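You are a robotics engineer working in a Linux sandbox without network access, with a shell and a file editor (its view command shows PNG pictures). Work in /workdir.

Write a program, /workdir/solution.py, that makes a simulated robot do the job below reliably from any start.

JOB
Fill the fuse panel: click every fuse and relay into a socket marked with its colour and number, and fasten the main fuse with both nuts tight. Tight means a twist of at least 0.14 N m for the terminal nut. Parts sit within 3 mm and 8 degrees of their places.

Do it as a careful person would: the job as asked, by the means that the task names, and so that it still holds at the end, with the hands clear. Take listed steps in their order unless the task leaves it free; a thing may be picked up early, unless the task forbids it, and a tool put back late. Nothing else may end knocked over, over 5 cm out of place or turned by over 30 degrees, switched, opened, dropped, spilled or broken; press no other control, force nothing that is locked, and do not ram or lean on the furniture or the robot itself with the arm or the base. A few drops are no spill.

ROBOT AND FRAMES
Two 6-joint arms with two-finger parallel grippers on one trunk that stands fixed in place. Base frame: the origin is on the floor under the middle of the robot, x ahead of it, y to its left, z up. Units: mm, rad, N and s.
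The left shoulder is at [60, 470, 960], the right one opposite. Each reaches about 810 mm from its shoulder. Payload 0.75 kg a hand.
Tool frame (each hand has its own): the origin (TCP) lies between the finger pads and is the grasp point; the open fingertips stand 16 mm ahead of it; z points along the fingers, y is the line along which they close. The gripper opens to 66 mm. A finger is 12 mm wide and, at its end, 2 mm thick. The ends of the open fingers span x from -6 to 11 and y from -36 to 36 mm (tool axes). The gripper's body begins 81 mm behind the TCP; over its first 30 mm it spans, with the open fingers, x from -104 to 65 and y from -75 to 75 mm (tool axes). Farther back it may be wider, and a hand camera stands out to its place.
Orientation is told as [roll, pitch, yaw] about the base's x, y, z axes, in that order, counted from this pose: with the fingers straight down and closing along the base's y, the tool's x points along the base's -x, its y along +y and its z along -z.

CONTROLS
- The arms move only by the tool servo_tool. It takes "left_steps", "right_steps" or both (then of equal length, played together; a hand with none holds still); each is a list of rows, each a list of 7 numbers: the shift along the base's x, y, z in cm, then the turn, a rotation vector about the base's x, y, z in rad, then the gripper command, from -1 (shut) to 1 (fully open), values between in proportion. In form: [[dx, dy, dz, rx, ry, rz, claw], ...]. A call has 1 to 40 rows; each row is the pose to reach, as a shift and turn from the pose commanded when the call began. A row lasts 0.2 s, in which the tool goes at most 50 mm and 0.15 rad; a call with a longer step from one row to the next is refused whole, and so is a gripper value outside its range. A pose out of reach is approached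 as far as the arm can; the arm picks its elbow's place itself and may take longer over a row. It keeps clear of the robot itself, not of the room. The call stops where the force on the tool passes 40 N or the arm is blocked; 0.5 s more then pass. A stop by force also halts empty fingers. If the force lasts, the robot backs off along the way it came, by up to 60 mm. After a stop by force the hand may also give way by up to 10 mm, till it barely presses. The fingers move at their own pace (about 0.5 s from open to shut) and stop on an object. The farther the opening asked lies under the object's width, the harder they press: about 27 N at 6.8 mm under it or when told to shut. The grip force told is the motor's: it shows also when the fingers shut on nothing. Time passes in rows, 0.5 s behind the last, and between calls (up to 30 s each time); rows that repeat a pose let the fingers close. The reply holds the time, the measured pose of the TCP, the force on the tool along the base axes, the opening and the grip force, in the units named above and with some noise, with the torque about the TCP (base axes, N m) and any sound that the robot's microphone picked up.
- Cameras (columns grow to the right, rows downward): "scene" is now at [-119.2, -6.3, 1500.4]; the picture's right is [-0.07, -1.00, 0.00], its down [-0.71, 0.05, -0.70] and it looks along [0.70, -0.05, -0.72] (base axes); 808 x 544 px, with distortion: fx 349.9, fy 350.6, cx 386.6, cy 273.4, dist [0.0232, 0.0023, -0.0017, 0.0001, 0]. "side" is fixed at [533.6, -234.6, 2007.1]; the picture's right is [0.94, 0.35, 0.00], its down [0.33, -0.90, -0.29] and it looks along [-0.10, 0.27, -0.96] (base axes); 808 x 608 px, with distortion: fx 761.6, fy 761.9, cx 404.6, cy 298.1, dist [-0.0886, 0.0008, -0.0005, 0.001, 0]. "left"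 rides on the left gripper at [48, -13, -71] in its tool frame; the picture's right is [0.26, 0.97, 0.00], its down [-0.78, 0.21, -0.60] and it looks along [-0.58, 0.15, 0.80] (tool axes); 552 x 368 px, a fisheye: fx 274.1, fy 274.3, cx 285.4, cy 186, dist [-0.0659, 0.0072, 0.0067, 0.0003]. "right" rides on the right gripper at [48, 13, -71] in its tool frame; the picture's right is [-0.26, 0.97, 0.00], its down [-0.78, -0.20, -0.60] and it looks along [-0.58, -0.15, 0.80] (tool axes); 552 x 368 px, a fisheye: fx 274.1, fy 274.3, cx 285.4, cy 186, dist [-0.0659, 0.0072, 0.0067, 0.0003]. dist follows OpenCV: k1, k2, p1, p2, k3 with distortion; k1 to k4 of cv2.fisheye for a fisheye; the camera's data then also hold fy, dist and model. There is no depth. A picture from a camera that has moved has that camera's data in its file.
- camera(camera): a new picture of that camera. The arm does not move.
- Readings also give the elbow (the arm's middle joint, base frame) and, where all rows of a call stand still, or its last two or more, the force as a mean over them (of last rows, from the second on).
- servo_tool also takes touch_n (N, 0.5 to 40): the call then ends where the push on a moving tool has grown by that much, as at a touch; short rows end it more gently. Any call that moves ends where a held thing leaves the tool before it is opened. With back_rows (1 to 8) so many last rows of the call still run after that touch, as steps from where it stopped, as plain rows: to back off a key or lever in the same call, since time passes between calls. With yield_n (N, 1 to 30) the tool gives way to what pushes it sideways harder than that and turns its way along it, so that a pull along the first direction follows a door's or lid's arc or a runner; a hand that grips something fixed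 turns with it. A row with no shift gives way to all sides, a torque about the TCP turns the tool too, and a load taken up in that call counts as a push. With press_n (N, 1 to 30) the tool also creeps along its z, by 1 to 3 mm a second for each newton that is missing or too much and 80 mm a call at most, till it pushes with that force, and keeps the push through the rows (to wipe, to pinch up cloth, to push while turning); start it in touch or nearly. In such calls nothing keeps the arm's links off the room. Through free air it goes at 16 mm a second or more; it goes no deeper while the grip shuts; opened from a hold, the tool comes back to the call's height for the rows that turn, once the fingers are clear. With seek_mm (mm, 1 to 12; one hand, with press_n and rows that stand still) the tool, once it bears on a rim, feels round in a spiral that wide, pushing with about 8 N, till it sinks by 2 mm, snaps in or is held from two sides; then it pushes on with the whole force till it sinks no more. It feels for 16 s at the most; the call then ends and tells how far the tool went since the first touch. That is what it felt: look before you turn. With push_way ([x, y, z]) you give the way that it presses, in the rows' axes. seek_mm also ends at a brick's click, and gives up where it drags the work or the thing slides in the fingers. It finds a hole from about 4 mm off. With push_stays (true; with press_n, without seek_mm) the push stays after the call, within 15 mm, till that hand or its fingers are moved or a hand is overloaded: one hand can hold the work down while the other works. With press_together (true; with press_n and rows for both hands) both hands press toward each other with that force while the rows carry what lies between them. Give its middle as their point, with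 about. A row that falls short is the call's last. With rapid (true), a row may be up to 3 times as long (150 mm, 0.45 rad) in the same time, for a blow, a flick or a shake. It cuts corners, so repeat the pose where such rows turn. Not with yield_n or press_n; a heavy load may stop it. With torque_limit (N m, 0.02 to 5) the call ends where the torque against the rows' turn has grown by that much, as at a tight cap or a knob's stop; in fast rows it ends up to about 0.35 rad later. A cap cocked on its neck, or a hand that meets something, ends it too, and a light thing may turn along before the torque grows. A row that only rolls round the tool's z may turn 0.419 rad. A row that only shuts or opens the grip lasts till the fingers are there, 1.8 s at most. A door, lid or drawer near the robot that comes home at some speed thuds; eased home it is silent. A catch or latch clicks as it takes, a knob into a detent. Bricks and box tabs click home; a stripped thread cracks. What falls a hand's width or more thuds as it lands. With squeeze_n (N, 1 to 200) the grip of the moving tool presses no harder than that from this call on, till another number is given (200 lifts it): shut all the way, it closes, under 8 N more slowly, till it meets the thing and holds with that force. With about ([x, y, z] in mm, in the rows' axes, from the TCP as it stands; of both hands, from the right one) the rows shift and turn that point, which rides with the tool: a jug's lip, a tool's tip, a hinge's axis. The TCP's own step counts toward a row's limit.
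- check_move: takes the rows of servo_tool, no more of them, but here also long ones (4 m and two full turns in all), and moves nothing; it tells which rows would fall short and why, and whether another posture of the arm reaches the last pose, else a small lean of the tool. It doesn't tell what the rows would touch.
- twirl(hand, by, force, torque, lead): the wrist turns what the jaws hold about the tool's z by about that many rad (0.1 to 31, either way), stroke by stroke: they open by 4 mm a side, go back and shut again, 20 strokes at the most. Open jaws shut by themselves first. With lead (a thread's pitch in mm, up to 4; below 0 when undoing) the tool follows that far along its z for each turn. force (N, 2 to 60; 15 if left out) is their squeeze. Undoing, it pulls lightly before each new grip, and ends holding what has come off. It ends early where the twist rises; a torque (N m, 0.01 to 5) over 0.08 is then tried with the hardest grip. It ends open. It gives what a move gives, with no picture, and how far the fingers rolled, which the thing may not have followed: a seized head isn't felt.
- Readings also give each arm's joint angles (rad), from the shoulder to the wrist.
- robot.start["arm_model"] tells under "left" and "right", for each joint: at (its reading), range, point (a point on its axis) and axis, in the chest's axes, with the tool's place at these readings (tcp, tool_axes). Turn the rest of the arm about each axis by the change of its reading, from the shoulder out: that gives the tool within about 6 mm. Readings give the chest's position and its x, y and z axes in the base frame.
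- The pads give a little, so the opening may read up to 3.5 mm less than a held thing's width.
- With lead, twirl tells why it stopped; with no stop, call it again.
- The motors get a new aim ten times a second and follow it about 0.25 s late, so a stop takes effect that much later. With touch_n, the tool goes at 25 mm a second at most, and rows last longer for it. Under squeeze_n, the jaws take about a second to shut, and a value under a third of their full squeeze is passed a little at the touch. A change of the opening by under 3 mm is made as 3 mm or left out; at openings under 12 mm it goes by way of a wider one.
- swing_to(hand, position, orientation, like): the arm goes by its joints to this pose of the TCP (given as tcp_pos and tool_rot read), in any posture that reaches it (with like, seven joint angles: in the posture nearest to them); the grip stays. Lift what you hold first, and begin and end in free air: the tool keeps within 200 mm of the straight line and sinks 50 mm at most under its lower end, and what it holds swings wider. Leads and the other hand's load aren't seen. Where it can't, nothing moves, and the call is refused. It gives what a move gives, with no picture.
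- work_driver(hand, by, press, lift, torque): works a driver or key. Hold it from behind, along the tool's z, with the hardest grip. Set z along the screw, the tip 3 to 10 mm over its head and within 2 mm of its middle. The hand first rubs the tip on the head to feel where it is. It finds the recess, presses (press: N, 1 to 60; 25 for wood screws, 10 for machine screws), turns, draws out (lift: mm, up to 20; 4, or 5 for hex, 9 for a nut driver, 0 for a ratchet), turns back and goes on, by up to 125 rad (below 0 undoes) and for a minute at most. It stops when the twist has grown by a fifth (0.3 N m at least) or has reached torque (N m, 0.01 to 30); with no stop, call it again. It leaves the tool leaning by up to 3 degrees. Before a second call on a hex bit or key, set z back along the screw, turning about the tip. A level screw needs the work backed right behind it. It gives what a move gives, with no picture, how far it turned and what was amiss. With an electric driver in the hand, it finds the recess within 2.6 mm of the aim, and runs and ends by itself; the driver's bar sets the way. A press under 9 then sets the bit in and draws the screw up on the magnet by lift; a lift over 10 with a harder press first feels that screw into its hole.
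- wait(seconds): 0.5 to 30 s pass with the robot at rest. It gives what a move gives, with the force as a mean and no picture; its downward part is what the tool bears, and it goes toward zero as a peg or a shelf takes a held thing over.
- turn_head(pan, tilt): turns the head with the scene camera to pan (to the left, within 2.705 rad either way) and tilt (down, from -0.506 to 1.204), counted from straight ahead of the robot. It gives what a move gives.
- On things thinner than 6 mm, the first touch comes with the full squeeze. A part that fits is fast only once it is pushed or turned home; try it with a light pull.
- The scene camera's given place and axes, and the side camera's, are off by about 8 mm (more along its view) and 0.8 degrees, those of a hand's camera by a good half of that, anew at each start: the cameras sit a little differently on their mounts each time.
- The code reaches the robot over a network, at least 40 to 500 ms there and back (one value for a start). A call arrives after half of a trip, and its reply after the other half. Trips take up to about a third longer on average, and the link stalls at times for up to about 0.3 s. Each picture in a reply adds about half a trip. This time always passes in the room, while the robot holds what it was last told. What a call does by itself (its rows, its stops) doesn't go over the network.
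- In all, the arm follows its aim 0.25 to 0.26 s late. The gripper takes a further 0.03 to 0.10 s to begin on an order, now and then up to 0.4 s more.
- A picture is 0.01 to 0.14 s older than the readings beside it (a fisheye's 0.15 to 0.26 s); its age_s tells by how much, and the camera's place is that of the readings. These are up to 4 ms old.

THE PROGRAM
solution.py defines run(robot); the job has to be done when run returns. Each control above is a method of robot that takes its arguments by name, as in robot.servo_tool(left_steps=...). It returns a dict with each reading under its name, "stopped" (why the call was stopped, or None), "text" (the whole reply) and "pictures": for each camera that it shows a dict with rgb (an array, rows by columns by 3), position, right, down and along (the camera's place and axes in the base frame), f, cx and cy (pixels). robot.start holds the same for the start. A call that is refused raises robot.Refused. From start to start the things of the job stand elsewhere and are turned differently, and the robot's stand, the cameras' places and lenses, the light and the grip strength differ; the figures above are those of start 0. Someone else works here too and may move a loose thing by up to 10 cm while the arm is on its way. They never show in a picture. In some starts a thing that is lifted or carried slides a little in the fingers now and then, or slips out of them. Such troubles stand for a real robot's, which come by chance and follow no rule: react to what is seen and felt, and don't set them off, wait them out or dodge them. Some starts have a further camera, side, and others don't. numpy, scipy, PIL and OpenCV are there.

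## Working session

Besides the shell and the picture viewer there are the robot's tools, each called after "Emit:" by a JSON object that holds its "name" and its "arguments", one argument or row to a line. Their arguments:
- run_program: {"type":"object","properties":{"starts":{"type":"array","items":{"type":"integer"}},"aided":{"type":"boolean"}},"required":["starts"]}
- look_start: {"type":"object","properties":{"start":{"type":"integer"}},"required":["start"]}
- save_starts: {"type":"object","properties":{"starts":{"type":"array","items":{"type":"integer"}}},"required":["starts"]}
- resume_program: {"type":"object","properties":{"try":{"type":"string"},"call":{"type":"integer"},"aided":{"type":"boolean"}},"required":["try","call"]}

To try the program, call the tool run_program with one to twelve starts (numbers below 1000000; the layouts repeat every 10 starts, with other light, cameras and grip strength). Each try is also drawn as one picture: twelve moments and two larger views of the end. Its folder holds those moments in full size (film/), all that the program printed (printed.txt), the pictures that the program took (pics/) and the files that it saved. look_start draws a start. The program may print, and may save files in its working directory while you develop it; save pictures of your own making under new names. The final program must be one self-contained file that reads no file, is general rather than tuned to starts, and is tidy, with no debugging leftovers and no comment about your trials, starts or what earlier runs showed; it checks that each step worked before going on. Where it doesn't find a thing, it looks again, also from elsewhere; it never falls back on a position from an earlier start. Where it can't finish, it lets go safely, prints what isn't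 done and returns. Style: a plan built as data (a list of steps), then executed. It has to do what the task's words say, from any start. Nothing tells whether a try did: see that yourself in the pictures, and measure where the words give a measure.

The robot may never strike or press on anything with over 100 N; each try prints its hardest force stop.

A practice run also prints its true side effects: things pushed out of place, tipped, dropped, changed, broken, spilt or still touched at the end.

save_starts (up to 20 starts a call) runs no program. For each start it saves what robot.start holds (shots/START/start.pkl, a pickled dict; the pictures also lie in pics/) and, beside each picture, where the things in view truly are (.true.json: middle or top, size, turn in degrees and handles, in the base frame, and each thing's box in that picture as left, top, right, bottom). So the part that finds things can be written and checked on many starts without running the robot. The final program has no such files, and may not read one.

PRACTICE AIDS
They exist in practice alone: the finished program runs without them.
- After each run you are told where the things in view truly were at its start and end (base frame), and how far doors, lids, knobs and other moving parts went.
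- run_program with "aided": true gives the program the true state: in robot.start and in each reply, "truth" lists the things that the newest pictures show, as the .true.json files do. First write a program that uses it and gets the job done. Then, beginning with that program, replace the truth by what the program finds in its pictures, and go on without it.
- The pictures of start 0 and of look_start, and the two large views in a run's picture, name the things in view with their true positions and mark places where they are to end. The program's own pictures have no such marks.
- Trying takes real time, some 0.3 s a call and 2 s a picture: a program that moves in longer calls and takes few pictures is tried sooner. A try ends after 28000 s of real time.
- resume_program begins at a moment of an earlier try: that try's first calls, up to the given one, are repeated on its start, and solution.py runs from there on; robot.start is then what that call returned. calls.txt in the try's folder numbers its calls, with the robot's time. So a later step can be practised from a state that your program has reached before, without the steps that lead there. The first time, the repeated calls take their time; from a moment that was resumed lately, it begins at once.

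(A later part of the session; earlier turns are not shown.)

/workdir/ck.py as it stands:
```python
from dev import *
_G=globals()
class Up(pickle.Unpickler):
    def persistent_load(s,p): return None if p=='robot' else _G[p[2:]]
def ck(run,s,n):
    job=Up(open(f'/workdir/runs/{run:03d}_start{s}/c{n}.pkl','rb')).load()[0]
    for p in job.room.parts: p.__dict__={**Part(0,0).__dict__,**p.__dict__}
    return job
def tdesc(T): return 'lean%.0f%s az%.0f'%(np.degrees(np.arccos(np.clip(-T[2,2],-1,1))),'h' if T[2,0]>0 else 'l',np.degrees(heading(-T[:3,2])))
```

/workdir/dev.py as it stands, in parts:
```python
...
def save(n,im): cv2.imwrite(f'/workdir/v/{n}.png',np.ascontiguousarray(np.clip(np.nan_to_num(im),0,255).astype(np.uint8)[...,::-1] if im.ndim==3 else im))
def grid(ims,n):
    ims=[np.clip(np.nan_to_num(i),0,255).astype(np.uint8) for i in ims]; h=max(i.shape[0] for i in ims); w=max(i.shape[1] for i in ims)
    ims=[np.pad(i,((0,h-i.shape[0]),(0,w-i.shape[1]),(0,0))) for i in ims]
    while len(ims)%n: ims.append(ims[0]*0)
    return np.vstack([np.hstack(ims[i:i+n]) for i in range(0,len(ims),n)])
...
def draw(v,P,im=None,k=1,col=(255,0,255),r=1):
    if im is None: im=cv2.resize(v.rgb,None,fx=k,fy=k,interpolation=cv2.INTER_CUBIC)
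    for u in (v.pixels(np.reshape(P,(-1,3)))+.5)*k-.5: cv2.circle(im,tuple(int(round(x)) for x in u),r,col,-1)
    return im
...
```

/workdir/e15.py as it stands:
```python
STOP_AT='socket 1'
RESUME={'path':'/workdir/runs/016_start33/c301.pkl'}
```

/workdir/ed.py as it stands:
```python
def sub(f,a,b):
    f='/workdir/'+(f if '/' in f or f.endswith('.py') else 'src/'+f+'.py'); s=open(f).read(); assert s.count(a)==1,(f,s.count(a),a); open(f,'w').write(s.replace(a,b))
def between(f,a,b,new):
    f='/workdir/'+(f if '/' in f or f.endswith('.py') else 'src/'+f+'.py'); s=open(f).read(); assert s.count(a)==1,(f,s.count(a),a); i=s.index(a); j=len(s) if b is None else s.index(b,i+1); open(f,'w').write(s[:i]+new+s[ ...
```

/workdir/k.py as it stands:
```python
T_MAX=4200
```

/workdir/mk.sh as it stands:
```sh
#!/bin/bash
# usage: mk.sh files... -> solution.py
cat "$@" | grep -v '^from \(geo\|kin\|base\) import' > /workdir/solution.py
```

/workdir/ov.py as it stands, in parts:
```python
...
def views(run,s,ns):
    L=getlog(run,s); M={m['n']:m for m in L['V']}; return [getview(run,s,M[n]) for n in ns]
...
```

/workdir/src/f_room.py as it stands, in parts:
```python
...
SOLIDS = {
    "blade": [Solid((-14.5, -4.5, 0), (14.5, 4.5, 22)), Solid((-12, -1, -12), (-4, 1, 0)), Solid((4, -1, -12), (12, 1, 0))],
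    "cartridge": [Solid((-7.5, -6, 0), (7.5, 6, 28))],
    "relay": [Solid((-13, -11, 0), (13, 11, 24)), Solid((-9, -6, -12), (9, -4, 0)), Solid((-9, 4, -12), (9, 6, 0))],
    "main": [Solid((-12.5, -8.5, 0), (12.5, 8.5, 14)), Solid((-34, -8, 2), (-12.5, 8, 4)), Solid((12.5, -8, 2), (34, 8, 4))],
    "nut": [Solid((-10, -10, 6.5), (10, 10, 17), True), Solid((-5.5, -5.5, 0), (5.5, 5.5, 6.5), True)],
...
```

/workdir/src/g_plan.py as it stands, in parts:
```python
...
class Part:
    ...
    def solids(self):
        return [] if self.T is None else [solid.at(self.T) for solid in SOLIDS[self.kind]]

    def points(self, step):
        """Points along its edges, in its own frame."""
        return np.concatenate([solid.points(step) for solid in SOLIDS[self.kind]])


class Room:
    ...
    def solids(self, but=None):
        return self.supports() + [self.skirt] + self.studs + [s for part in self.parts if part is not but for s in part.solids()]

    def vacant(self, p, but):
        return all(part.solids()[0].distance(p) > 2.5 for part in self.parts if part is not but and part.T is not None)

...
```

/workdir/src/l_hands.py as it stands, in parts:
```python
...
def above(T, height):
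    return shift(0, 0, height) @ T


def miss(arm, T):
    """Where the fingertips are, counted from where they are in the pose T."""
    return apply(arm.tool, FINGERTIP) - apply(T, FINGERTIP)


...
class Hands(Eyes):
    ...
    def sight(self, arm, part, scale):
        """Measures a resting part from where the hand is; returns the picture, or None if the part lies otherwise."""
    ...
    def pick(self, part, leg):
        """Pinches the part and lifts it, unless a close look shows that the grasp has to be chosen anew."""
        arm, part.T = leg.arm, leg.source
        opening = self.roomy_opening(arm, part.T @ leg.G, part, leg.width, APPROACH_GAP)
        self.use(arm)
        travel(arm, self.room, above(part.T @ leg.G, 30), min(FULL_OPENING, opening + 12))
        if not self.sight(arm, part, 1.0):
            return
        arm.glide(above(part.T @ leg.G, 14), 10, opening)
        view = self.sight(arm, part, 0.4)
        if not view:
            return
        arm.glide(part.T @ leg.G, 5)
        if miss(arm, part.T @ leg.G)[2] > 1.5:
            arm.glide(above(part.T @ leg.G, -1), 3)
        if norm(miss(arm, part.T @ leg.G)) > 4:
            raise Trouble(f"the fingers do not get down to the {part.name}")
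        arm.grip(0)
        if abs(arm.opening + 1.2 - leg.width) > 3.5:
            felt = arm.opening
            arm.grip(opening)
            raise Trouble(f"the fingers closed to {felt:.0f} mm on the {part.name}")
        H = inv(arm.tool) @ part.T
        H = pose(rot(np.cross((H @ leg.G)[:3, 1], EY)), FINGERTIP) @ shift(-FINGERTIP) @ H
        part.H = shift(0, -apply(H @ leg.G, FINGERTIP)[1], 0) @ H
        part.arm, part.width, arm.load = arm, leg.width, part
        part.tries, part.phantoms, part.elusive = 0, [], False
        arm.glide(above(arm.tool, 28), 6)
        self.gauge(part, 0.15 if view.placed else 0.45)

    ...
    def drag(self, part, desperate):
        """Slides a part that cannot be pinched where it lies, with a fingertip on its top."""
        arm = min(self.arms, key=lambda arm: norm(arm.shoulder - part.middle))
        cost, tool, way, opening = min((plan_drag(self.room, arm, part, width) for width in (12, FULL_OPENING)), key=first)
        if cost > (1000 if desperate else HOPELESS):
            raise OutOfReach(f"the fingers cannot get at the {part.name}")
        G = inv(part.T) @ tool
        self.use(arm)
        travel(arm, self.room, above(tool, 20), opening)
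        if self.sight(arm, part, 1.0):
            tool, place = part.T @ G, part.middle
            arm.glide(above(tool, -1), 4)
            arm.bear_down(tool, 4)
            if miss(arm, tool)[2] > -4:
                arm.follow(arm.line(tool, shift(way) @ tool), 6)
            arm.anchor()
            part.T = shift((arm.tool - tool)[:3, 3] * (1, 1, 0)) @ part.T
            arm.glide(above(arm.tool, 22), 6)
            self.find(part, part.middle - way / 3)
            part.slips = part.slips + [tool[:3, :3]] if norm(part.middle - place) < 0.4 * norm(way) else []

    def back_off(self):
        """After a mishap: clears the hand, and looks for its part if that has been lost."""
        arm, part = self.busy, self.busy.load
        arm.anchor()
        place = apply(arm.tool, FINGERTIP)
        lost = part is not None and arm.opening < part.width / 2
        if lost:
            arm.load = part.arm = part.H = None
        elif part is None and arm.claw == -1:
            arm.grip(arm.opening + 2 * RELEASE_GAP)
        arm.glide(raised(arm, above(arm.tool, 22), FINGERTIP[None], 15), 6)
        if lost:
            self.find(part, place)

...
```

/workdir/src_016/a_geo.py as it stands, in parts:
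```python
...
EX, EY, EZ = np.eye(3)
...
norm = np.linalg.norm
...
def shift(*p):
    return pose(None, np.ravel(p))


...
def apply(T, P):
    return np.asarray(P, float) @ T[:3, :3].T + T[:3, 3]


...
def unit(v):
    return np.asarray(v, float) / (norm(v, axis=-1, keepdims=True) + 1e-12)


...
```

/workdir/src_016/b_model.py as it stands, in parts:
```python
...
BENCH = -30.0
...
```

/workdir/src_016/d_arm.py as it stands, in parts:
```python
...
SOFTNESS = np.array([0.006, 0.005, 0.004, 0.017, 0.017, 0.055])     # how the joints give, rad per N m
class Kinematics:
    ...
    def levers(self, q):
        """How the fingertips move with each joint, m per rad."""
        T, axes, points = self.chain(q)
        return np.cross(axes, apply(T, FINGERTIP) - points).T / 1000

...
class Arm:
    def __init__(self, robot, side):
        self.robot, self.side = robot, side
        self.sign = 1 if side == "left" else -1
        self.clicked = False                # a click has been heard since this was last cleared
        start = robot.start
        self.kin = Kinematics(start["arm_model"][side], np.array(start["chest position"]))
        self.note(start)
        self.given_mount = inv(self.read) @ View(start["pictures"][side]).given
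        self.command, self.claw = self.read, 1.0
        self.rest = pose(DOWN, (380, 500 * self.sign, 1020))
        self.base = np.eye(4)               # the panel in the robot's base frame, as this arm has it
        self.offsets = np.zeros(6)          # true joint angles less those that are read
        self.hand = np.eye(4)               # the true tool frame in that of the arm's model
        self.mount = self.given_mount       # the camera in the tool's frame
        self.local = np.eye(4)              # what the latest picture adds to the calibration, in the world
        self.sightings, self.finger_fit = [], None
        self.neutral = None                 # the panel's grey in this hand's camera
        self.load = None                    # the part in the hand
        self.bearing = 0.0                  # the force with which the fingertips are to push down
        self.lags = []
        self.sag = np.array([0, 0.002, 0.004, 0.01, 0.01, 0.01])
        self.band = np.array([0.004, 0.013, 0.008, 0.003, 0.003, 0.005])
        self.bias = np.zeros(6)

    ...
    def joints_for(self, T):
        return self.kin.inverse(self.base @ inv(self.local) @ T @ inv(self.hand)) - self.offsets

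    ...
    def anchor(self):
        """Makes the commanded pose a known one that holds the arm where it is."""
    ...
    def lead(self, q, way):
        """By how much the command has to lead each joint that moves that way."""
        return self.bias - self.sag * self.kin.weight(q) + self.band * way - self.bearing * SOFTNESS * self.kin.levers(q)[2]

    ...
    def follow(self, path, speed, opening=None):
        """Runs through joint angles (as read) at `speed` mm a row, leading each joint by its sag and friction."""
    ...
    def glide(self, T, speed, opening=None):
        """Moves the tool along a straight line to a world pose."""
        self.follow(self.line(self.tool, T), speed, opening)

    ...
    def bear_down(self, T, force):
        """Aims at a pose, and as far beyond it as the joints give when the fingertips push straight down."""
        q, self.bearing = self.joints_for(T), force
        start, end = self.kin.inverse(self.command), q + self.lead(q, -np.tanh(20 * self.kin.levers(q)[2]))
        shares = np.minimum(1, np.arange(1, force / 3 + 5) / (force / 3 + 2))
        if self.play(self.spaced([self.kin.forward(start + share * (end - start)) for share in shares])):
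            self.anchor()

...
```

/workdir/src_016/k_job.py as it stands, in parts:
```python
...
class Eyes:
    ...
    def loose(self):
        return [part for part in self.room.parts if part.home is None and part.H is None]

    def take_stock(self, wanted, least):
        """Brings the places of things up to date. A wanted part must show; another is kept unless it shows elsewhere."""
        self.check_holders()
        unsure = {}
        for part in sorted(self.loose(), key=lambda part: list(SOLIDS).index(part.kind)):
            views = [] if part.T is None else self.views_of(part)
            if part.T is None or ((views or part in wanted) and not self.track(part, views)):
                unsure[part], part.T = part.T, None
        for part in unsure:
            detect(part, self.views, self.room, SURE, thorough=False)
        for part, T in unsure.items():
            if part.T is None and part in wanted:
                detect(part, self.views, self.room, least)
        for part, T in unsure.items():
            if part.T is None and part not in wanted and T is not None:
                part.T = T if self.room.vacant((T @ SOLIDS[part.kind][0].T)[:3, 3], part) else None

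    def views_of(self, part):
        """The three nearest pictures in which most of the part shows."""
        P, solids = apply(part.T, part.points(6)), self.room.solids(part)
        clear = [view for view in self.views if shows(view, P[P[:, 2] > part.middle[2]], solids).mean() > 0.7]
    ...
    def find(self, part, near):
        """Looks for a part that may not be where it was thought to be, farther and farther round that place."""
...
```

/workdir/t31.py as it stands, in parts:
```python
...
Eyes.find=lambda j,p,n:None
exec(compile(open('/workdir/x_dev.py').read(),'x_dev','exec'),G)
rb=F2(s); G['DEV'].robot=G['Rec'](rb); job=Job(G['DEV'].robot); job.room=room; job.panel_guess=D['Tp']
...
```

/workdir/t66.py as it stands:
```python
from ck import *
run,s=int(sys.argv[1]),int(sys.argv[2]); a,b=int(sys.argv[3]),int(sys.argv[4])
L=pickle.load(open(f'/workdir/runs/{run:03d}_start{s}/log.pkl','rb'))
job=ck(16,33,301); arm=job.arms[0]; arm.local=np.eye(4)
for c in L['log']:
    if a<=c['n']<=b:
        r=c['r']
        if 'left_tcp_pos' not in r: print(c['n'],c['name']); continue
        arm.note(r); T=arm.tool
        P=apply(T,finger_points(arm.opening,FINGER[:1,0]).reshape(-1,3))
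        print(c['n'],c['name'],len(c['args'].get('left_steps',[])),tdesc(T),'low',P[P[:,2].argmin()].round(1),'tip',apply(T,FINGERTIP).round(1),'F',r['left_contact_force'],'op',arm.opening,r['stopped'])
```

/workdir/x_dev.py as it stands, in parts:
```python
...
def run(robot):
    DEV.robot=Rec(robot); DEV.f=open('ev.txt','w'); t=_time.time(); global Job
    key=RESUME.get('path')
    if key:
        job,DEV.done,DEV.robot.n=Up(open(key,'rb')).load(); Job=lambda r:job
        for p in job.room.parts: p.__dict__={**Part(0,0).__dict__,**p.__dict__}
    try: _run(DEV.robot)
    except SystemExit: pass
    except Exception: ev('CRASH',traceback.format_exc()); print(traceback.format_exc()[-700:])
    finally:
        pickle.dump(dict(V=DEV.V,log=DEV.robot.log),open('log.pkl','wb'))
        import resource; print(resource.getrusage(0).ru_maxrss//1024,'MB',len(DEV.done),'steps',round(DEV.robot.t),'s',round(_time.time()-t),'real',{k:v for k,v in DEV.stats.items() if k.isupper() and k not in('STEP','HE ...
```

Emit:
{"name": "resume_program", "arguments": {
  "try": "016_start33",
  "call": 301,
  "aided": true
}}

```text
start 33: the program ran to its end; ended at 776 s after 29 calls; force stops 0; side effects: none; picture: runs/027_start33/film.png
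truly, at the start (base frame, mm): main fuse middle [545.0, 200.0, 826.0], turned -15.0 degrees; green blade fuse middle [544.0, 320.0, 804.0], turned 163.0 degrees; yellow blade fuse middle [456.0, 181.0, 804.0], turned -27.0 degrees; blue blade fuse middle [500.0, 318.0, 804.0], turned -25.0 degrees; orange blade fuse middle [458.0, 110.0, 804.0], turned 118.0 degrees; yellow blade fuse middle [702.0, 108.0, 804.0], turned -55.0 degrees; red blade fuse middle [553.0, 411.0, 804.0], turned -49.0 degrees; green blade fuse middle [646.0, 382.0, 804.0], turned -88.0 degrees; orange blade fuse middle [589.0, 331.0, 804.0], turned -46.0 degrees; pink cartridge fuse middle [553.0, -159.0, 819.0], turned -93.0 degrees; yellow cartridge fuse middle [602.0, -257.0, 819.0], turned -93.0 degrees; green cartridge fuse middle [497.0, -204.0, 819.0], turned -93.0 degrees; pink cartridge fuse middle [548.0, -255.0, 819.0], turned -93.0 degrees; red cartridge fuse middle [607.0, -161.0, 819.0], turned -93.0 degrees; black relay middle [494.0, -252.0, 825.0], turned -93.0 degrees; white relay middle [604.0, -209.0, 825.0], turned -93.0 degrees
truly, at the end (base frame, mm): main fuse middle [554.0, 194.0, 826.0], turned -21.0 degrees; green blade fuse middle [544.0, 320.0, 804.0], turned 163.0 degrees; yellow blade fuse middle [531.0, 21.0, 828.0], turned -90.0 degrees; blue blade fuse middle [530.0, 79.0, 828.0], turned -90.0 degrees; orange blade fuse middle [531.0, -66.0, 828.0], turned 90.0 degrees; yellow blade fuse middle [700.0, 124.0, 804.0], turned -56.0 degrees; red blade fuse middle [531.0, -8.0, 828.0], turned -90.0 degrees; green blade fuse middle [531.0, -37.0, 829.0], turned -90.0 degrees; orange blade fuse middle [531.0, 50.0, 828.0], turned -90.0 degrees; pink cartridge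 fuse middle [553.0, -159.0, 819.0], turned -93.0 degrees; yellow cartridge fuse middle [602.0, -257.0, 819.0], turned -93.0 degrees; green cartridge fuse middle [497.0, -204.0, 819.0], turned -93.0 degrees; pink cartridge fuse middle [548.0, -255.0, 819.0], turned -93.0 degrees; red cartridge fuse middle [607.0, -161.0, 819.0], turned -93.0 degrees; black relay middle [494.0, -252.0, 825.0], turned -93.0 degrees; white relay middle [604.0, -209.0, 825.0], turned -93.0 degrees
lean42l az159 128.3,71.1,-24.8
over 119.0,103.5,-16.2 F 17,-10,-4 M 0.05,0.12,0.11 tr ([702.0, 108.0, 804.0], -55.0, 90)
-2 119.8,104.3,-22.0 F 2,-2,3 M 0.05,0.14,0.07 tr ([702.0, 108.0, 804.0], -55.0, 90)
bear 119.2,104.8,-24.3 F -0,1,7 M -0.14,0.16,0.08 tr ([702.0, 108.0, 804.0], -55.0, 90)
over 119.6,74.0,-19.8 F 6,-3,3 M 0.06,0.16,-0.04 tr ([702.0, 108.0, 804.0], -22.0, 90)
-1 121.4,74.0,-19.2 F -17,11,2 M -0.08,-0.04,0.02 tr ([702.0, 107.0, 804.0], -55.0, 90)
bear 121.7,72.9,-20.9 F 13,-7,8 M -0.30,0.22,0.00 tr ([702.0, 107.0, 804.0], -28.0, 90)
drag5 119.0,75.9,-20.4 F 8,-6,2 M -0.29,0.01,0.11 tr ([699.0, 110.0, 804.0], -29.0, 90)
drag10 117.5,78.1,-20.2 F 11,-8,2 M -0.22,0.05,0.09 tr ([698.0, 112.0, 804.0], -33.0, 90)
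drag15 117.6,79.5,-20.4 F 12,-9,2 M -0.14,0.14,0.06 tr ([698.0, 114.0, 804.0], -41.0, 90)
drag20 117.7,82.2,-20.4 F 10,-8,1 M -0.20,0.02,0.07 tr ([699.0, 118.0, 804.0], -41.0, 90)
drag25 118.8,88.8,-20.2 F 10,-7,2 M -0.13,0.14,-0.02 tr ([700.0, 123.0, 804.0], -40.0, 90)
```

```bash
cd /workdir && sed -n 140,331p src/h_look.py
```

```text
    expected = sights(np.eye(4))
    rough = [align(expected, sigma, X, (3, 2, 1.5), 0.2) for X in (None, search(expected, sigma, cap=1.5, first=1200))]
    fit = max((align(sights(fit.X), sigma, fit.X, (1.5, 1.5), 0.2) for fit in rough), key=lambda fit: fit.good)
    return frame @ fit.X @ F, fit


def fit_held(part, view, solids, trust):
    """The pose of a part in the fingers. A picture tells little of its distance: that share of a change is taken."""
    ray, T = FINGERTIP - view.mount[:3, 3], view.tool @ part.H
    frame = view.tool @ pose(ry(np.arctan2(ray[0], ray[2])), FINGERTIP)
    found, fit = fit_part(part.kind, T, [view], solids, frame, HELD_DOUBT)
    if fit.support < 0.6:
        turns = [a * EY for a in np.linspace(-0.9, 0.9, 7)] + [a * frame[:3, :3].T @ T[:3, 2] for a in (-0.8, 0.8)]
        slid = max((fit_part(part.kind, frame @ pose(rot(turn)) @ inv(frame) @ T, [view], solids, frame, SLID_DOUBT)
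                    for turn in turns), key=lambda found: found[1].good)
        if slid[1].support > fit.support + 0.2 and slid[1].good > fit.good:
            return slid
    across, _, along = fit.X[:3, 3]
    return shift(frame[:3, 2] * along * (min(0.8, trust + 0.15 * abs(across)) - 1)) @ found, fit


def overturned(part, T):
    body = SOLIDS[part.kind][0].T
    return T @ body @ pose(rx(np.pi)) @ inv(body)


def upside_down(part, T, views, solids):
    """Whether a cartridge shows its number on the end that was taken for its foot, or none on the other."""
    votes = 0
    for view, (end, sign) in itertools.product(views, ((T, 1), (overturned(part, T), -1))):
        P = apply(end, ground(*[np.linspace(-4, 4, 12)] * 2, BODY[part.kind][2]).reshape(-1, 3))
        values = sample(view.grey(), view.pixels(P[in_sight(view.eye, P, solids) & past_fingers(view, P)]))
        if unit(view.eye - P[0]) @ end[:3, 2] > 0.45 and (values < GLARE).sum() > 100:
            spread = np.subtract(*np.nanpercentile(values, (90, 10)))
            votes += sign * (int(spread > 1.0) - int(spread < 0.45))
    return votes < 0


def blobs(views, room, colour, masks, most=14):
    """Places on the bench where this colour shows, the likeliest first."""
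    found = []
    for view, known in zip(views, masks):
        patch = ((likeness(view, colour) > 0.5) & known).astype(np.uint8)
        depth = cv2.distanceTransform(cv2.morphologyEx(patch, cv2.MORPH_CLOSE, np.ones((5, 5), np.uint8)), cv2.DIST_L2, 3)
        depth = cv2.GaussianBlur(depth, (0, 0), 1.5)
        for row, column in np.argwhere((depth > 2.2) & (depth == ndimage.maximum_filter(depth, 17))):
            ray = view.ray(column, row)
            P = view.eye + ray * ((np.arange(36, BENCH, -2.0) - view.eye[2]) / min(ray[2], -0.01))[:, None]
            p = P[np.argmax(P[:, 2] < room.height(P) + 10)]
            radius = depth[row, column] * norm(p - view.eye) / view.f[0]
            if ray[2] < -0.45 and radius < 24 and room.area.distance(p) < 10:
                found.append((*p, min(radius, 6) / max(norm(p - view.eye), 150)))
    found, places = np.array(found).reshape(-1, 4), []
    while len(found) and len(places) < most:
        near = norm(found[:, None, :2] - found[:, :2], axis=2) < 14
        group = near[(near @ found[:, 3]).argmax()]
        places.append(np.average(found[group, :3], 0, found[group, 3]))
        found = found[~group]
    return places


def unexplained(view, room, colour, but=None):
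    """Mask of the pixels that neither the fingers, a known part nor a label of this colour account for."""
    solids = room.solids(but)[len(room.supports()) + 1:]
    solids += [Solid((x - a / 2, y - b / 2, 0), (x + a / 2, y + b / 2, 0.1))
               for (x, y, a, b), label in zip(LABELS, room.labels + ["white"]) if colour in (label, "white")]
    if colour == "black":
        solids += [room.panel, room.skirt]
    known = ~view.hidden
    for solid in solids:
        corners = apply(view.T, solid.points(40))
        if (corners[:, 2] > 10).sum() > 3:
            known &= ~view.cover(corners[corners[:, 2] > 10], 1)
    return known


def disc(radius):
    return (np.hypot(*np.indices([2 * radius + 1] * 2) - radius) <= radius).astype(np.uint8)


def blurred(image, kernel):
    return cv2.filter2D(np.float32(image), -1, kernel, borderType=cv2.BORDER_CONSTANT)


class Outline:
    """Judges poses of a part near a place by how its silhouette covers the pixels that have its colours."""

    def __init__(self, kind, colour, place, views, masks, room):
        self.kind, self.place, self.floor, self.windows = kind, place, float(room.height(place)), []
        around = place + ground(*[np.linspace(-16, 16, 5)] * 2, 3)
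        merits = [shows(view, around, room.supports()[1:], 400).mean() * -unit(place - view.eye)[2] / norm(place - view.eye)
                  for view in views]
        self.views = [views[k] for k in np.argsort(merits)[::-1][:4] if merits[k] > 0.25 * max(merits)]
        for view in self.views:
            zoom = norm(place - view.eye) / view.f[0]
            warp = np.c_[np.eye(2) * zoom, 60 - zoom * view.pixels(place)]
            known, body, ink, trim = (cv2.warpAffine(np.float32(image), warp, (120, 120)) for image in (
                masks[views.index(view)], likeness(view, colour), likeness(view, "ink"),
                likeness(view, TRIM.get(kind, colour))))
            rays = view.ray(*((np.indices((120, 120))[::-1].T - warp[:, 2]) / zoom).T)
            for solid in room.supports()[1:]:
                top = solid.T[2, 3] + solid.half[2]
                if top > self.floor + 1:
                    known *= solid.distance(view.eye + rays * (top - view.eye[2]) / np.minimum(rays[..., 2:], -0.01)) > 0.5
            printed = np.minimum(cv2.morphologyEx(body, cv2.MORPH_CLOSE, disc(9)), 1 if kind == "main" else ink)
            body = cv2.morphologyEx(np.maximum(body, printed), cv2.MORPH_CLOSE, disc(2))
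            self.windows.append((view, warp, (2 * body - 1) * known, (2 * trim - 1) * known, known))

    def best(self, R, sunk=0.0):
        """The best score and pose with these axes, for a part that stands so deep in its support."""
        T = shift(0, 0, -sunk) @ resting(self.kind, R, *self.place[:2], self.floor)
        middle = (T @ SOLIDS[self.kind][0].T)[:3, 3]
        middles = self.place * (1, 1, 0) + np.array([ground(*[np.arange(-21, 22, 1.5)] * 2, middle[2] + rise)
                                                     for rise in ((0,) if sunk else (0, -12, -6, 5, 10))])
        total = np.zeros(middles.shape[:-1] + (2,))
        for view, warp, body, trim, known in self.windows:
            masks = np.zeros((3, 85, 85), np.uint8)
            for mask, solid in zip(masks, SOLIDS[self.kind]):
                P = np.maximum(apply(T, solid.points(99)), (-np.inf, -np.inf, self.floor))
                corners = (view.pixels(P) - view.pixels(middle)) * warp[0, 0] + 42
                cv2.fillConvexPoly(mask, cv2.convexHull((8 * corners).astype(np.int32)), 1, shift=3)
            inner = masks[0] if self.kind in TRIM else masks.max(0)
            ring, rest = cv2.dilate(inner, disc(4)) > inner, masks.max(0) > inner
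            kernel = 0.5 * inner / max(inner.sum(), 1) - 0.5 * ring / max(ring.sum(), 1)
            scores = blurred(body, kernel)
            if not sunk and rest.any():
                scores += blurred(trim, 0.2 * rest / max(rest.sum(), 150))
            both = np.dstack([scores, blurred(known, np.abs(kernel))])
            total += np.nan_to_num(sample(both, view.pixels(middles) @ warp[:, :2].T + warp[:, 2]))
        scores = total[..., 0] / (total[..., 1] + 0.3) - 0.03 * (middles[..., 2] != middle[2]) - (middles[..., 2] < BENCH + 3)
        index = np.unravel_index(scores.argmax(), scores.shape)
        return scores[index], shift(middles[index] - middle) @ T, sunk

    def level(self, faces):
        """The best level pose for each way to rest, best first."""
        ways = [(face, period, 0) for face, period in FACES[self.kind][:faces]]
        if self.kind in SUNK and abs(self.floor - HOLDER_TOP) < 1:
            ways.append((*FACES[self.kind][0], SUNK[self.kind]))
        found = []
        for face, period, sunk in ways:
            best = max((self.best(rz(yaw) @ face, sunk) for yaw in np.radians(range(0, period, 20))), key=first)
            found.append(self.climb(best, [0.12 * EZ, 0.05 * EZ]) if best[0] > 0.3 and period > 1 else best)
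        return sorted(found, key=first, reverse=True)

    def tipped(self):
        """The best few poses that are tipped out of a way to rest."""
        found = []
        for face, period in FACES[self.kind]:
            tries = [self.best(rz(yaw) @ rot(tip) @ face) for yaw in np.radians(range(0, period, 30))
                     for tip in 0.35 * np.array([EX, -EX, EY, -EY])]
            found += sorted(tries, key=first, reverse=True)[:2 if found else 7]
        return [self.climb(way, [0.25 * EZ, 0.12 * EZ]) for way in found]

    def climb(self, best, turns):
        for turn in turns:
            best = max([best] + [self.best(rot(s * turn) @ best[1][:3, :3], best[2]) for s in (-1, 1)], key=first)
        return best


def measure(part, outline, room, way, level):
    """Lays a pose that the silhouette suggests on the edges; returns its merit, the pose and whether it is level."""
    (score, T, sunk), solids, body = way, room.solids(part), SOLIDS[part.kind][0].T
    if level:
        T = shift(0, 0, room.height((T @ body)[:3, 3]) - sunk - apply(T, part.points(99))[:, 2].min()) @ T
    for doubt in [LEVEL_DOUBT] if level else [LEANING_DOUBT] * 2:
        T, fit = fit_part(part.kind, T, outline.views, solids, shift((T @ body)[:3, 3]), doubt)
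    middle, gap = (T @ body)[:3, 3], room.gaps(apply(T, part.points(6)), part).min()
    merit = fit.good / (fit.seen + 8) + 0.5 * score - 0.06 * (not level) - 0.03 * max(0, abs(gap + sunk) - 3) * (not sunk)
    merit -= 0.1 * sum(norm(middle - phantom) < 15 for phantom in part.phantoms)
    if part.kind == "cartridge" and upside_down(part, T, outline.views, solids):
        T = overturned(part, T)
    return merit * room.vacant(middle, part), T, level


def detect(part, views, room, least, thorough=True, near=None):
    """Looks for a part where no other known part is; gives it its pose if it shows with at least this merit."""
    masks, found = [unexplained(view, room, part.colour, part) for view in views], [(0.0, None, True, None)]
    for place in blobs(views, room, "green" if part.kind == "main" else part.colour, masks) if near is None else [near]:
        outline = Outline(part.kind, part.colour, place, views, masks, room)
        ways = outline.level(None if thorough else 1) if outline.views else []
        fits = [measure(part, outline, room, way, True) for way in ways if way[0] > max(0.35, ways[0][0] - 0.12)]
        found += [(*max(fits, key=first), outline)] if fits else []
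        if found[-1][0] > SURE + 0.15:
            break
    found.sort(key=first, reverse=True)
    best = found[0][:3]
    for merit, _, _, outline in found[:3]:
        if thorough and best[0] < SURE - 0.05 and merit > 0.42:
            best = max([best] + [measure(part, outline, room, way, False) for way in outline.tipped()], key=first)
    if best[0] > least:
        _, part.T, part.level = best
    return best[0] > least
```

```bash
cd /workdir && python - <<'E'
from ed import *
sub('d_arm',"        self.bearing = 0.0                  # the force with which the fingertips are to push down\n","        self.push = np.zeros(3)             # the force that the fingertips are to exert, in the base frame\n")
sub('d_arm',"        self.bearing = 0.0\n        command","        self.push = np.zeros(3)\n        command")
sub('d_arm',"self.band * way - self.bearing * SOFTNESS * self.kin.levers(q)[2]","self.band * way + SOFTNESS * (self.push @ self.kin.levers(q))")
sub('d_arm',"q, self.bearing = self.joints_for(T), force","q, self.push = self.joints_for(T), -force * EZ")
between('l_hands',"        if self.sight(arm, part, 1.0):\n            tool, place","    def back_off",'''        if not self.sight(arm, part, 1.0):
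            return
        tool, place = part.T @ G, part.middle
        arm.glide(above(tool, -1), 4)
        arm.bear_down(tool, 4)
        arm.push = arm.push + 3 * arm.base[:3, :3] @ unit(way)
        heights = [0.0]
        for gone in range(10, round(norm(way)) + 1, 10):
            heights.append(miss(arm, tool)[2])
            if heights[-1] < np.median(heights[-4:-1]) - 3:
                break
            arm.follow([arm.joints_for(shift(gone * unit(way)) @ tool)], 5)
        arm.anchor()
        gone = miss(arm, tool) * (1, 1, 0)
        part.T = shift(gone) @ part.T
        arm.glide(above(arm.tool, 22), 6)
        self.find(part, part.middle - gone / 8)
        part.slips = part.slips + [tool[:3, :3]] if norm(part.middle - place) < 5 + 0.4 * norm(gone) else []

''')
sub('k_job',"""                part.T = T if self.room.vacant((T @ SOLIDS[part.kind][0].T)[:3, 3], part) else None
""","""                part.T = T if self.room.vacant((T @ SOLIDS[part.kind][0].T)[:3, 3], part) else None
        for part in self.loose():
            if part.T is not None:
                part.T = shift(0, 0, max(0, BENCH - apply(part.T, part.points(99))[:, 2].min())) @ part.T
""")
sub('x_dev.py',"        for p in job.room.parts: p.__dict__={**Part(0,0).__dict__,**p.__dict__}\n","        for p in job.room.parts: p.__dict__={**Part(0,0).__dict__,**p.__dict__}\n        for a in job.arms: a.push=np.zeros(3)\n")
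sub('ck.py',"    return job","    for a in job.arms: a.push=np.zeros(3)\n    return job")
E
grep -n bearing src/*.py; ./mk.sh src/*.py x_dev.py k.py e15.py
```

```text
(no output)
```

Emit:
{"name": "resume_program", "arguments": {
  "try": "016_start33",
  "call": 301
}}

```text
start 33: the program ran to its end; ended at 1101 s after 158 calls; force stops 0; side effects: none; picture: runs/028_start33/film.png
truly, at the start (base frame, mm): main fuse middle [545.0, 200.0, 826.0], turned -15.0 degrees; green blade fuse middle [544.0, 320.0, 804.0], turned 163.0 degrees; yellow blade fuse middle [456.0, 181.0, 804.0], turned -27.0 degrees; blue blade fuse middle [500.0, 318.0, 804.0], turned -25.0 degrees; orange blade fuse middle [458.0, 110.0, 804.0], turned 118.0 degrees; yellow blade fuse middle [702.0, 108.0, 804.0], turned -55.0 degrees; red blade fuse middle [553.0, 411.0, 804.0], turned -49.0 degrees; green blade fuse middle [646.0, 382.0, 804.0], turned -88.0 degrees; orange blade fuse middle [589.0, 331.0, 804.0], turned -46.0 degrees; pink cartridge fuse middle [553.0, -159.0, 819.0], turned -93.0 degrees; yellow cartridge fuse middle [602.0, -257.0, 819.0], turned -93.0 degrees; green cartridge fuse middle [497.0, -204.0, 819.0], turned -93.0 degrees; pink cartridge fuse middle [548.0, -255.0, 819.0], turned -93.0 degrees; red cartridge fuse middle [607.0, -161.0, 819.0], turned -93.0 degrees; black relay middle [494.0, -252.0, 825.0], turned -93.0 degrees; white relay middle [604.0, -209.0, 825.0], turned -93.0 degrees
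truly, at the end (base frame, mm): main fuse middle [580.0, 263.0, 826.0], turned 19.0 degrees; green blade fuse middle [517.0, 366.0, 804.0], turned -141.0 degrees; yellow blade fuse middle [531.0, 21.0, 828.0], turned -90.0 degrees; blue blade fuse middle [531.0, 79.0, 828.0], turned -90.0 degrees; orange blade fuse middle [531.0, -66.0, 828.0], turned 90.0 degrees; yellow blade fuse middle [531.0, 107.0, 828.0], turned -89.0 degrees; red blade fuse middle [531.0, -8.0, 828.0], turned -90.0 degrees; green blade fuse middle [531.0, -37.0, 829.0], turned -90.0 degrees; orange blade fuse middle [531.0, 50.0, 828.0], turned -90.0 degrees; pink cartridge fuse middle [553.0, -159.0, 819.0], turned -93.0 degrees; yellow cartridge fuse middle [602.0, -257.0, 819.0], turned -93.0 degrees; green cartridge fuse middle [497.0, -204.0, 819.0], turned -93.0 degrees; pink cartridge fuse middle [548.0, -255.0, 819.0], turned -93.0 degrees; red cartridge fuse middle [607.0, -161.0, 819.0], turned -93.0 degrees; black relay middle [494.0, -252.0, 825.0], turned -93.0 degrees; white relay middle [604.0, -209.0, 825.0], turned -93.0 degrees
217 MB 12 steps 1101 s 407 real {'DRAG': 4, 'FIND': 5, 'TRACKFAIL': 10, 'press': 2}
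```

```bash
cd /workdir && cut -c1-170 runs/028_start33/ev.txt; python t66.py 28 33 302 325
```

```text
301 0 STEP click a blade into socket 2
301 0 DRAG yellow blade 126,71,-25
301 0 dragplan 9.9 lean43l az141 35,197,0 12 sl1
301 0 dragplan 9.9 lean42l az160 35,197,0 66.0 sl5
303 748 track yellow blade 45/69 1.2,0.9,0.4 -0.3,-0.2,-2.2 
327 788 FIND yellow blade 159,253,-24
331 796 TRACKFAIL yellow blade 27/161 4.0,-0.9,0.5 -0.0,0.0,0.3 
331 796 TRACKFAIL green blade 22/106 -3.9,2.5,-0.3 0.0,-0.0,6.1 
331 796 detect yellow blade 1.14 138,140,-25 0.00,1.00,0.00
331 796 detect green blade 0.95,0.58 -48,306,-27 -0.00,1.00,-0.00
331 796 stock 2 ['4,215', '-6,-239'] []
331 796 found 138,140,-25 0.00,1.00,0.00 True
331 796 dragged 138,140,-25
331 796 DRAG yellow blade 138,140,-25
331 796 dragplan 5.8 lean42l az151 5,150,0 12 sl12
331 796 dragplan 5.4 lean39h az152 5,150,0 66.0 sl6
334 818 track yellow blade 64/84 -0.4,-0.8,-0.3 0.0,-0.0,0.2 
340 829 FIND yellow blade 138,162,-26
344 833 TRACKFAIL yellow blade 34/168 -2.8,-1.4,-0.3 0.0,-0.0,-0.5 panel 119/143 0.2,-0.3,0.0
344 833 detect yellow blade 1.26 138,140,-26 -0.00,1.00,0.00
344 833 stock 2 ['4,215', '-6,-239'] []
344 833 found 138,140,-25 -0.00,1.00,0.00 True
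344 833 dragged 138,140,-25
344 833 DRAG yellow blade 138,140,-25
344 833 dragplan 5.8 lean41l az161 5,150,0 12 sl8
344 833 dragplan 5.9 lean44l az152 5,150,0 66.0 sl7
346 850 track yellow blade 51/82 1.6,0.8,0.4 -0.2,-0.2,-0.8 panel 59/92 2.4,1.4,-2.2
365 884 FIND yellow blade 140,257,-25
369 891 TRACKFAIL yellow blade 36/161 4.9,1.8,0.6 0.0,-0.0,-6.9 panel 61/61 0.5,-0.1,0.7
369 891 TRACKFAIL black main 28/137 -0.1,-5.4,0.6 0.0,-0.0,-7.3 panel 61/61 0.5,-0.1,0.7
369 891 detect yellow blade 1.25 143,219,-27 0.00,1.00,0.00
369 891 detect black main 0.92 3,215,-5 0.00,0.01,1.00
369 891 stock 2 ['4,215', '-6,-239'] []
369 891 found 143,219,-25 0.00,1.00,0.00 True
369 891 dragged 143,219,-25
369 891 DRAG yellow blade 143,219,-25
369 891 dragplan 3.7 lean38l az143 -24,97,0 12 sl20
369 891 dragplan 3.8 lean37l az150 -24,97,0 66.0 sl17
371 914 track yellow blade 68/86 1.4,1.0,-0.3 -0.1,-0.1,-0.7 
385 940 FIND yellow blade 121,292,-26
389 948 TRACKFAIL yellow blade 17/159 -0.4,-3.5,-0.2 0.0,0.0,-2.9 
389 948 TRACKFAIL green blade 5/78 -0.6,-2.2,-0.0 0.0,-0.0,1.6 
389 948 detect yellow blade 1.17 133,256,-25 0.00,1.00,0.00
389 948 undetected green blade 
389 948 stock 2 ['4,215', '-6,-239'] []
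389 948 found 133,256,-25 0.00,1.00,0.00 True
389 948 dragged 133,256,-25
389 948 pick yellow blade left 34 133,256,-25 lean36l az-157 sl14 -> 23,193,-7 lean36l az105 
391 958 track yellow blade 59/62 0.2,-0.3,1.2 0.2,-0.1,-0.2 
393 960 track yellow blade 52/55 -0.2,-0.3,0.0 0.1,0.0,0.3 
395 964 grip op 32.9 F 32.7 136.6,263.0,-22.8
397 966 gauge yellow blade 56/66 d2.8 n1 -0.3,-0.1,1.4 0.2,0.8,-0.3 op 32.9 
397 966 put yellow blade 23,193,-7 lean37l az105
400 973 gauge yellow blade 59/66 d-0.3 n1 0.2,-0.3,0.0 0.0,-0.1,-0.3 op 32.9 
401 975 release yellow blade 22.3,192.9,-7.5 75.6,-58.3,-58.2
403 978 pick yellow blade left 29 12,190,-7 lean36h az-165 sl58 -> -48,76,-7 lean54l az90 last
405 983 TRACKFAIL yellow blade 24/74 -0.6,0.1,0.4 -0.0,0.0,-0.5 panel 105/108 0.0,0.1,0.3
405 983 undetected yellow blade 0.61
405 983 FIND yellow blade 12,190,-7
409 988 TRACKFAIL yellow blade 44/118 -1.2,2.6,-1.7 -0.0,0.0,-1.0 panel 185/186 0.1,0.5,-0.1
409 988 undetected yellow blade 0.64
409 988 undetected yellow blade 0.64,0.38,0.38
409 988 stock 2 ['4,215', '-6,-239'] ['yellow blade']
427 1020 TRACKFAIL black main 17/221 2.0,1.0,0.2 0.0,-0.0,-3.7 panel 81/97 0.1,0.2,0.2
427 1020 detect yellow blade 1.18 11,190,-25 -0.00,1.00,-0.00
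427 1020 detect black main 1.03,0.45 1,230,-4 -0.00,0.00,1.00
427 1020 stock 9 ['-6,-239', '1,293'] []
427 1020 found 11,190,-25 -0.00,1.00,-0.00 True
427 1020 pick yellow blade left 34 11,190,-25 lean12h az105 sl34 -> -1,325,-6 lean12h az135 
429 1037 track yellow blade 64/81 -0.1,0.4,-0.1 -0.1,-0.0,0.8 panel 106/106 -0.5,0.4,0.8
431 1039 track yellow blade 65/91 0.1,0.3,-0.2 0.0,0.0,0.5 panel 69/69 -0.1,-0.0,-0.0
433 1043 grip op 32.9 F 32.7 17.8,186.6,-27.2
435 1045 gauge yellow blade 48/70 d-2.4 n1 1.0,-0.1,-0.2 0.1,0.3,-0.2 op 32.9 panel 107/107 0.6,-0.4,-1.1
435 1045 put yellow blade -1,325,-6 lean12h az135
438 1050 gauge yellow blade 47/70 d-0.0 n1 -0.1,-0.0,-0.1 -0.2,0.6,0.3 op 32.9 
439 1052 release yellow blade 1.0,325.2,-6.2 85.1,-35.3,-35.1
441 1056 pick yellow blade left 29 -7,317,-6 lean36h az-135 sl79 -> -48,76,-7 lean54l az90 last
443 1064 track yellow blade 72/74 -0.6,-1.6,0.0 0.1,-0.0,-0.5 
445 1066 track yellow blade 72/74 -0.1,0.1,0.2 0.1,-0.0,-0.1 
447 1070 grip op 27.7 F 33.2 -9.4,314.2,-6.7
449 1072 gauge yellow blade 58/61 d-1.1 n1 2.4,-0.0,0.3 0.2,0.1,-0.1 op 27.7 
452 1078 gauge yellow blade 55/61 d-0.5 n1 -0.1,-0.3,-0.1 -0.0,-0.1,0.2 op 27.7 panel 245/282 -0.8,0.3,-0.0
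455 1093 press yellow blade lean58l az93 1.1,-0.9,12.4 -0.1,-0.2,0.0 => 0.4,-0.4,5.4 -3.9,-2.7,1.2   F -5,2,1 sank
456 1096 HEARD snap
457 1097 press yellow blade lean54l az90 0.4,-0.4,5.4 -3.9,-2.7,1.2 => 0.0,0.6,-1.6 -0.5,0.5,0.5 CLICK plain F -8,3,32 
457 1097 release yellow blade -47.6,76.8,-8.6 -0.5,0.5,0.5
302 servo_tool 14 lean42l az160 low [140.7 136.9   0.9] tip [132.6 103.1   4.3] F [1.9, -1.2, 3.6] op 65.7 None
303 camera
304 servo_tool 7 lean43l az158 low [143.8 136.4 -20. ] tip [134.4 103.  -16.6] F [0.3, -1.2, 3.5] op 65.7 None
305 servo_tool 6 lean43l az158 low [144.2 135.9 -21.3] tip [134.8 102.5 -17.6] F [9.2, -5.4, 7.9] op 65.7 None
306 servo_tool 4 lean42l az157 low [144.5 145.4 -21. ] tip [134.9 111.9 -17.2] F [13.3, -10.4, 2.0] op 65.9 None
307 servo_tool 4 lean42l az158 low [121.8  93.2 -20.7] tip [138.3 123.8 -17.1] F [13.5, -10.1, 1.0] op 65.9 None
308 servo_tool 4 lean42l az158 low [148.1 164.9 -20.8] tip [138.6 131.5 -17.2] F [14.0, -9.2, 2.3] op 65.9 None
309 servo_tool 4 lean42l az158 low [150.2 176.1 -21. ] tip [140.7 142.6 -17.4] F [12.8, -9.1, 0.7] op 65.9 None
310 servo_tool 4 lean42l az157 low [151.7 185.2 -20.7] tip [142.1 151.7 -17.1] F [11.9, -7.6, 1.9] op 65.9 None
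311 servo_tool 4 lean42l az157 low [153.4 194.2 -20.8] tip [143.8 160.8 -17.2] F [12.8, -7.9, 1.8] op 65.9 None
312 servo_tool 4 lean42l az158 low [155.7 205.3 -20.6] tip [146.1 171.9 -17. ] F [13.3, -7.3, 2.2] op 65.9 None
313 servo_tool 4 lean42l az158 low [157.6 221.1 -22.7] tip [148.4 187.5 -19.3] F [8.4, -5.1, 0.4] op 65.9 None
314 servo_tool 2 lean42l az158 low [157.4 222.2 -22.8] tip [147.8 188.7 -19.1] F [14.7, -9.0, -0.9] op 65.9 None
315 servo_tool 5 lean42l az157 low [157.3 225.9 -23.3] tip [147.5 192.5 -19.6] F [10.1, -7.6, -0.9] op 65.9 None
316 servo_tool 6 lean42l az156 low [157.3 232.5 -23.4] tip [147.2 199.1 -19.6] F [6.2, -6.7, 1.2] op 65.9 None
317 servo_tool 7 lean42l az157 low [160.4 247.8 -23.4] tip [150.4 214.5 -19.7] F [-0.7, -3.4, 0.1] op 65.9 None
318 servo_tool 5 lean42l az158 low [166.2 265.9 -22.1] tip [156.6 232.4 -18.7] F [5.3, -4.4, -2.3] op 65.9 None
319 servo_tool 4 lean42l az157 low [164.2 270.7 -22.8] tip [154.6 237.2 -19.2] F [-1.1, -2.5, 0.6] op 65.9 None
320 servo_tool 5 lean42l az158 low [170.3 288.6 -20.5] tip [160.9 255.  -17. ] F [-5.5, -1.2, 0.4] op 65.9 None
321 servo_tool 2 lean43l az158 low [170.6 291.2 -20. ] tip [161.1 257.7 -16.5] F [14.7, -6.2, -0.4] op 65.9 None
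322 servo_tool 4 lean42l az157 low [170.5 294.8 -20.2] tip [160.5 261.5 -16.6] F [-3.0, -3.5, 1.4] op 65.9 None
323 servo_tool 6 lean42l az158 low [150.2 258.7 -22.3] tip [166.4 289.4 -18.9] F [-11.4, 2.6, 2.9] op 65.7 None
324 servo_tool 1 lean42l az159 low [153.3 270.3 -21.9] tip [169.3 301.1 -18.4] F [2.0, -0.2, -1.3] op 65.7 None
325 servo_tool 1 lean42l az159 low [179.7 344.5 -21.8] tip [170.6 311.  -18.4] F [-4.1, -0.1, -1.5] op 65.7 None
```

```bash
cd /workdir && cat > t67.py <<'E'
from ov import *
from ck import ck
job=ck(16,33,301)
run,s=int(sys.argv[1]),int(sys.argv[2])
ims=[]
for v in views(run,s,[int(x) for x in sys.argv[3:]]):
    im=cv2.resize(v.rgb,None,fx=1.4,fy=1.4,interpolation=cv2.INTER_CUBIC)
    P=np.concatenate([h.points(3) for h in job.room.holders+[job.room.panel]]+[so.points(3) for p in job.room.parts if p.home is None for so in p.solids()]); P=P[apply(v.T,P)[:,2]>5]; draw(v,P,im,1.4,(0,255,255),1); ims.append(im)
save('o',grid(ims,2))
E
python t67.py 28 33 303 329 331 334
```

```text
(no output)
```

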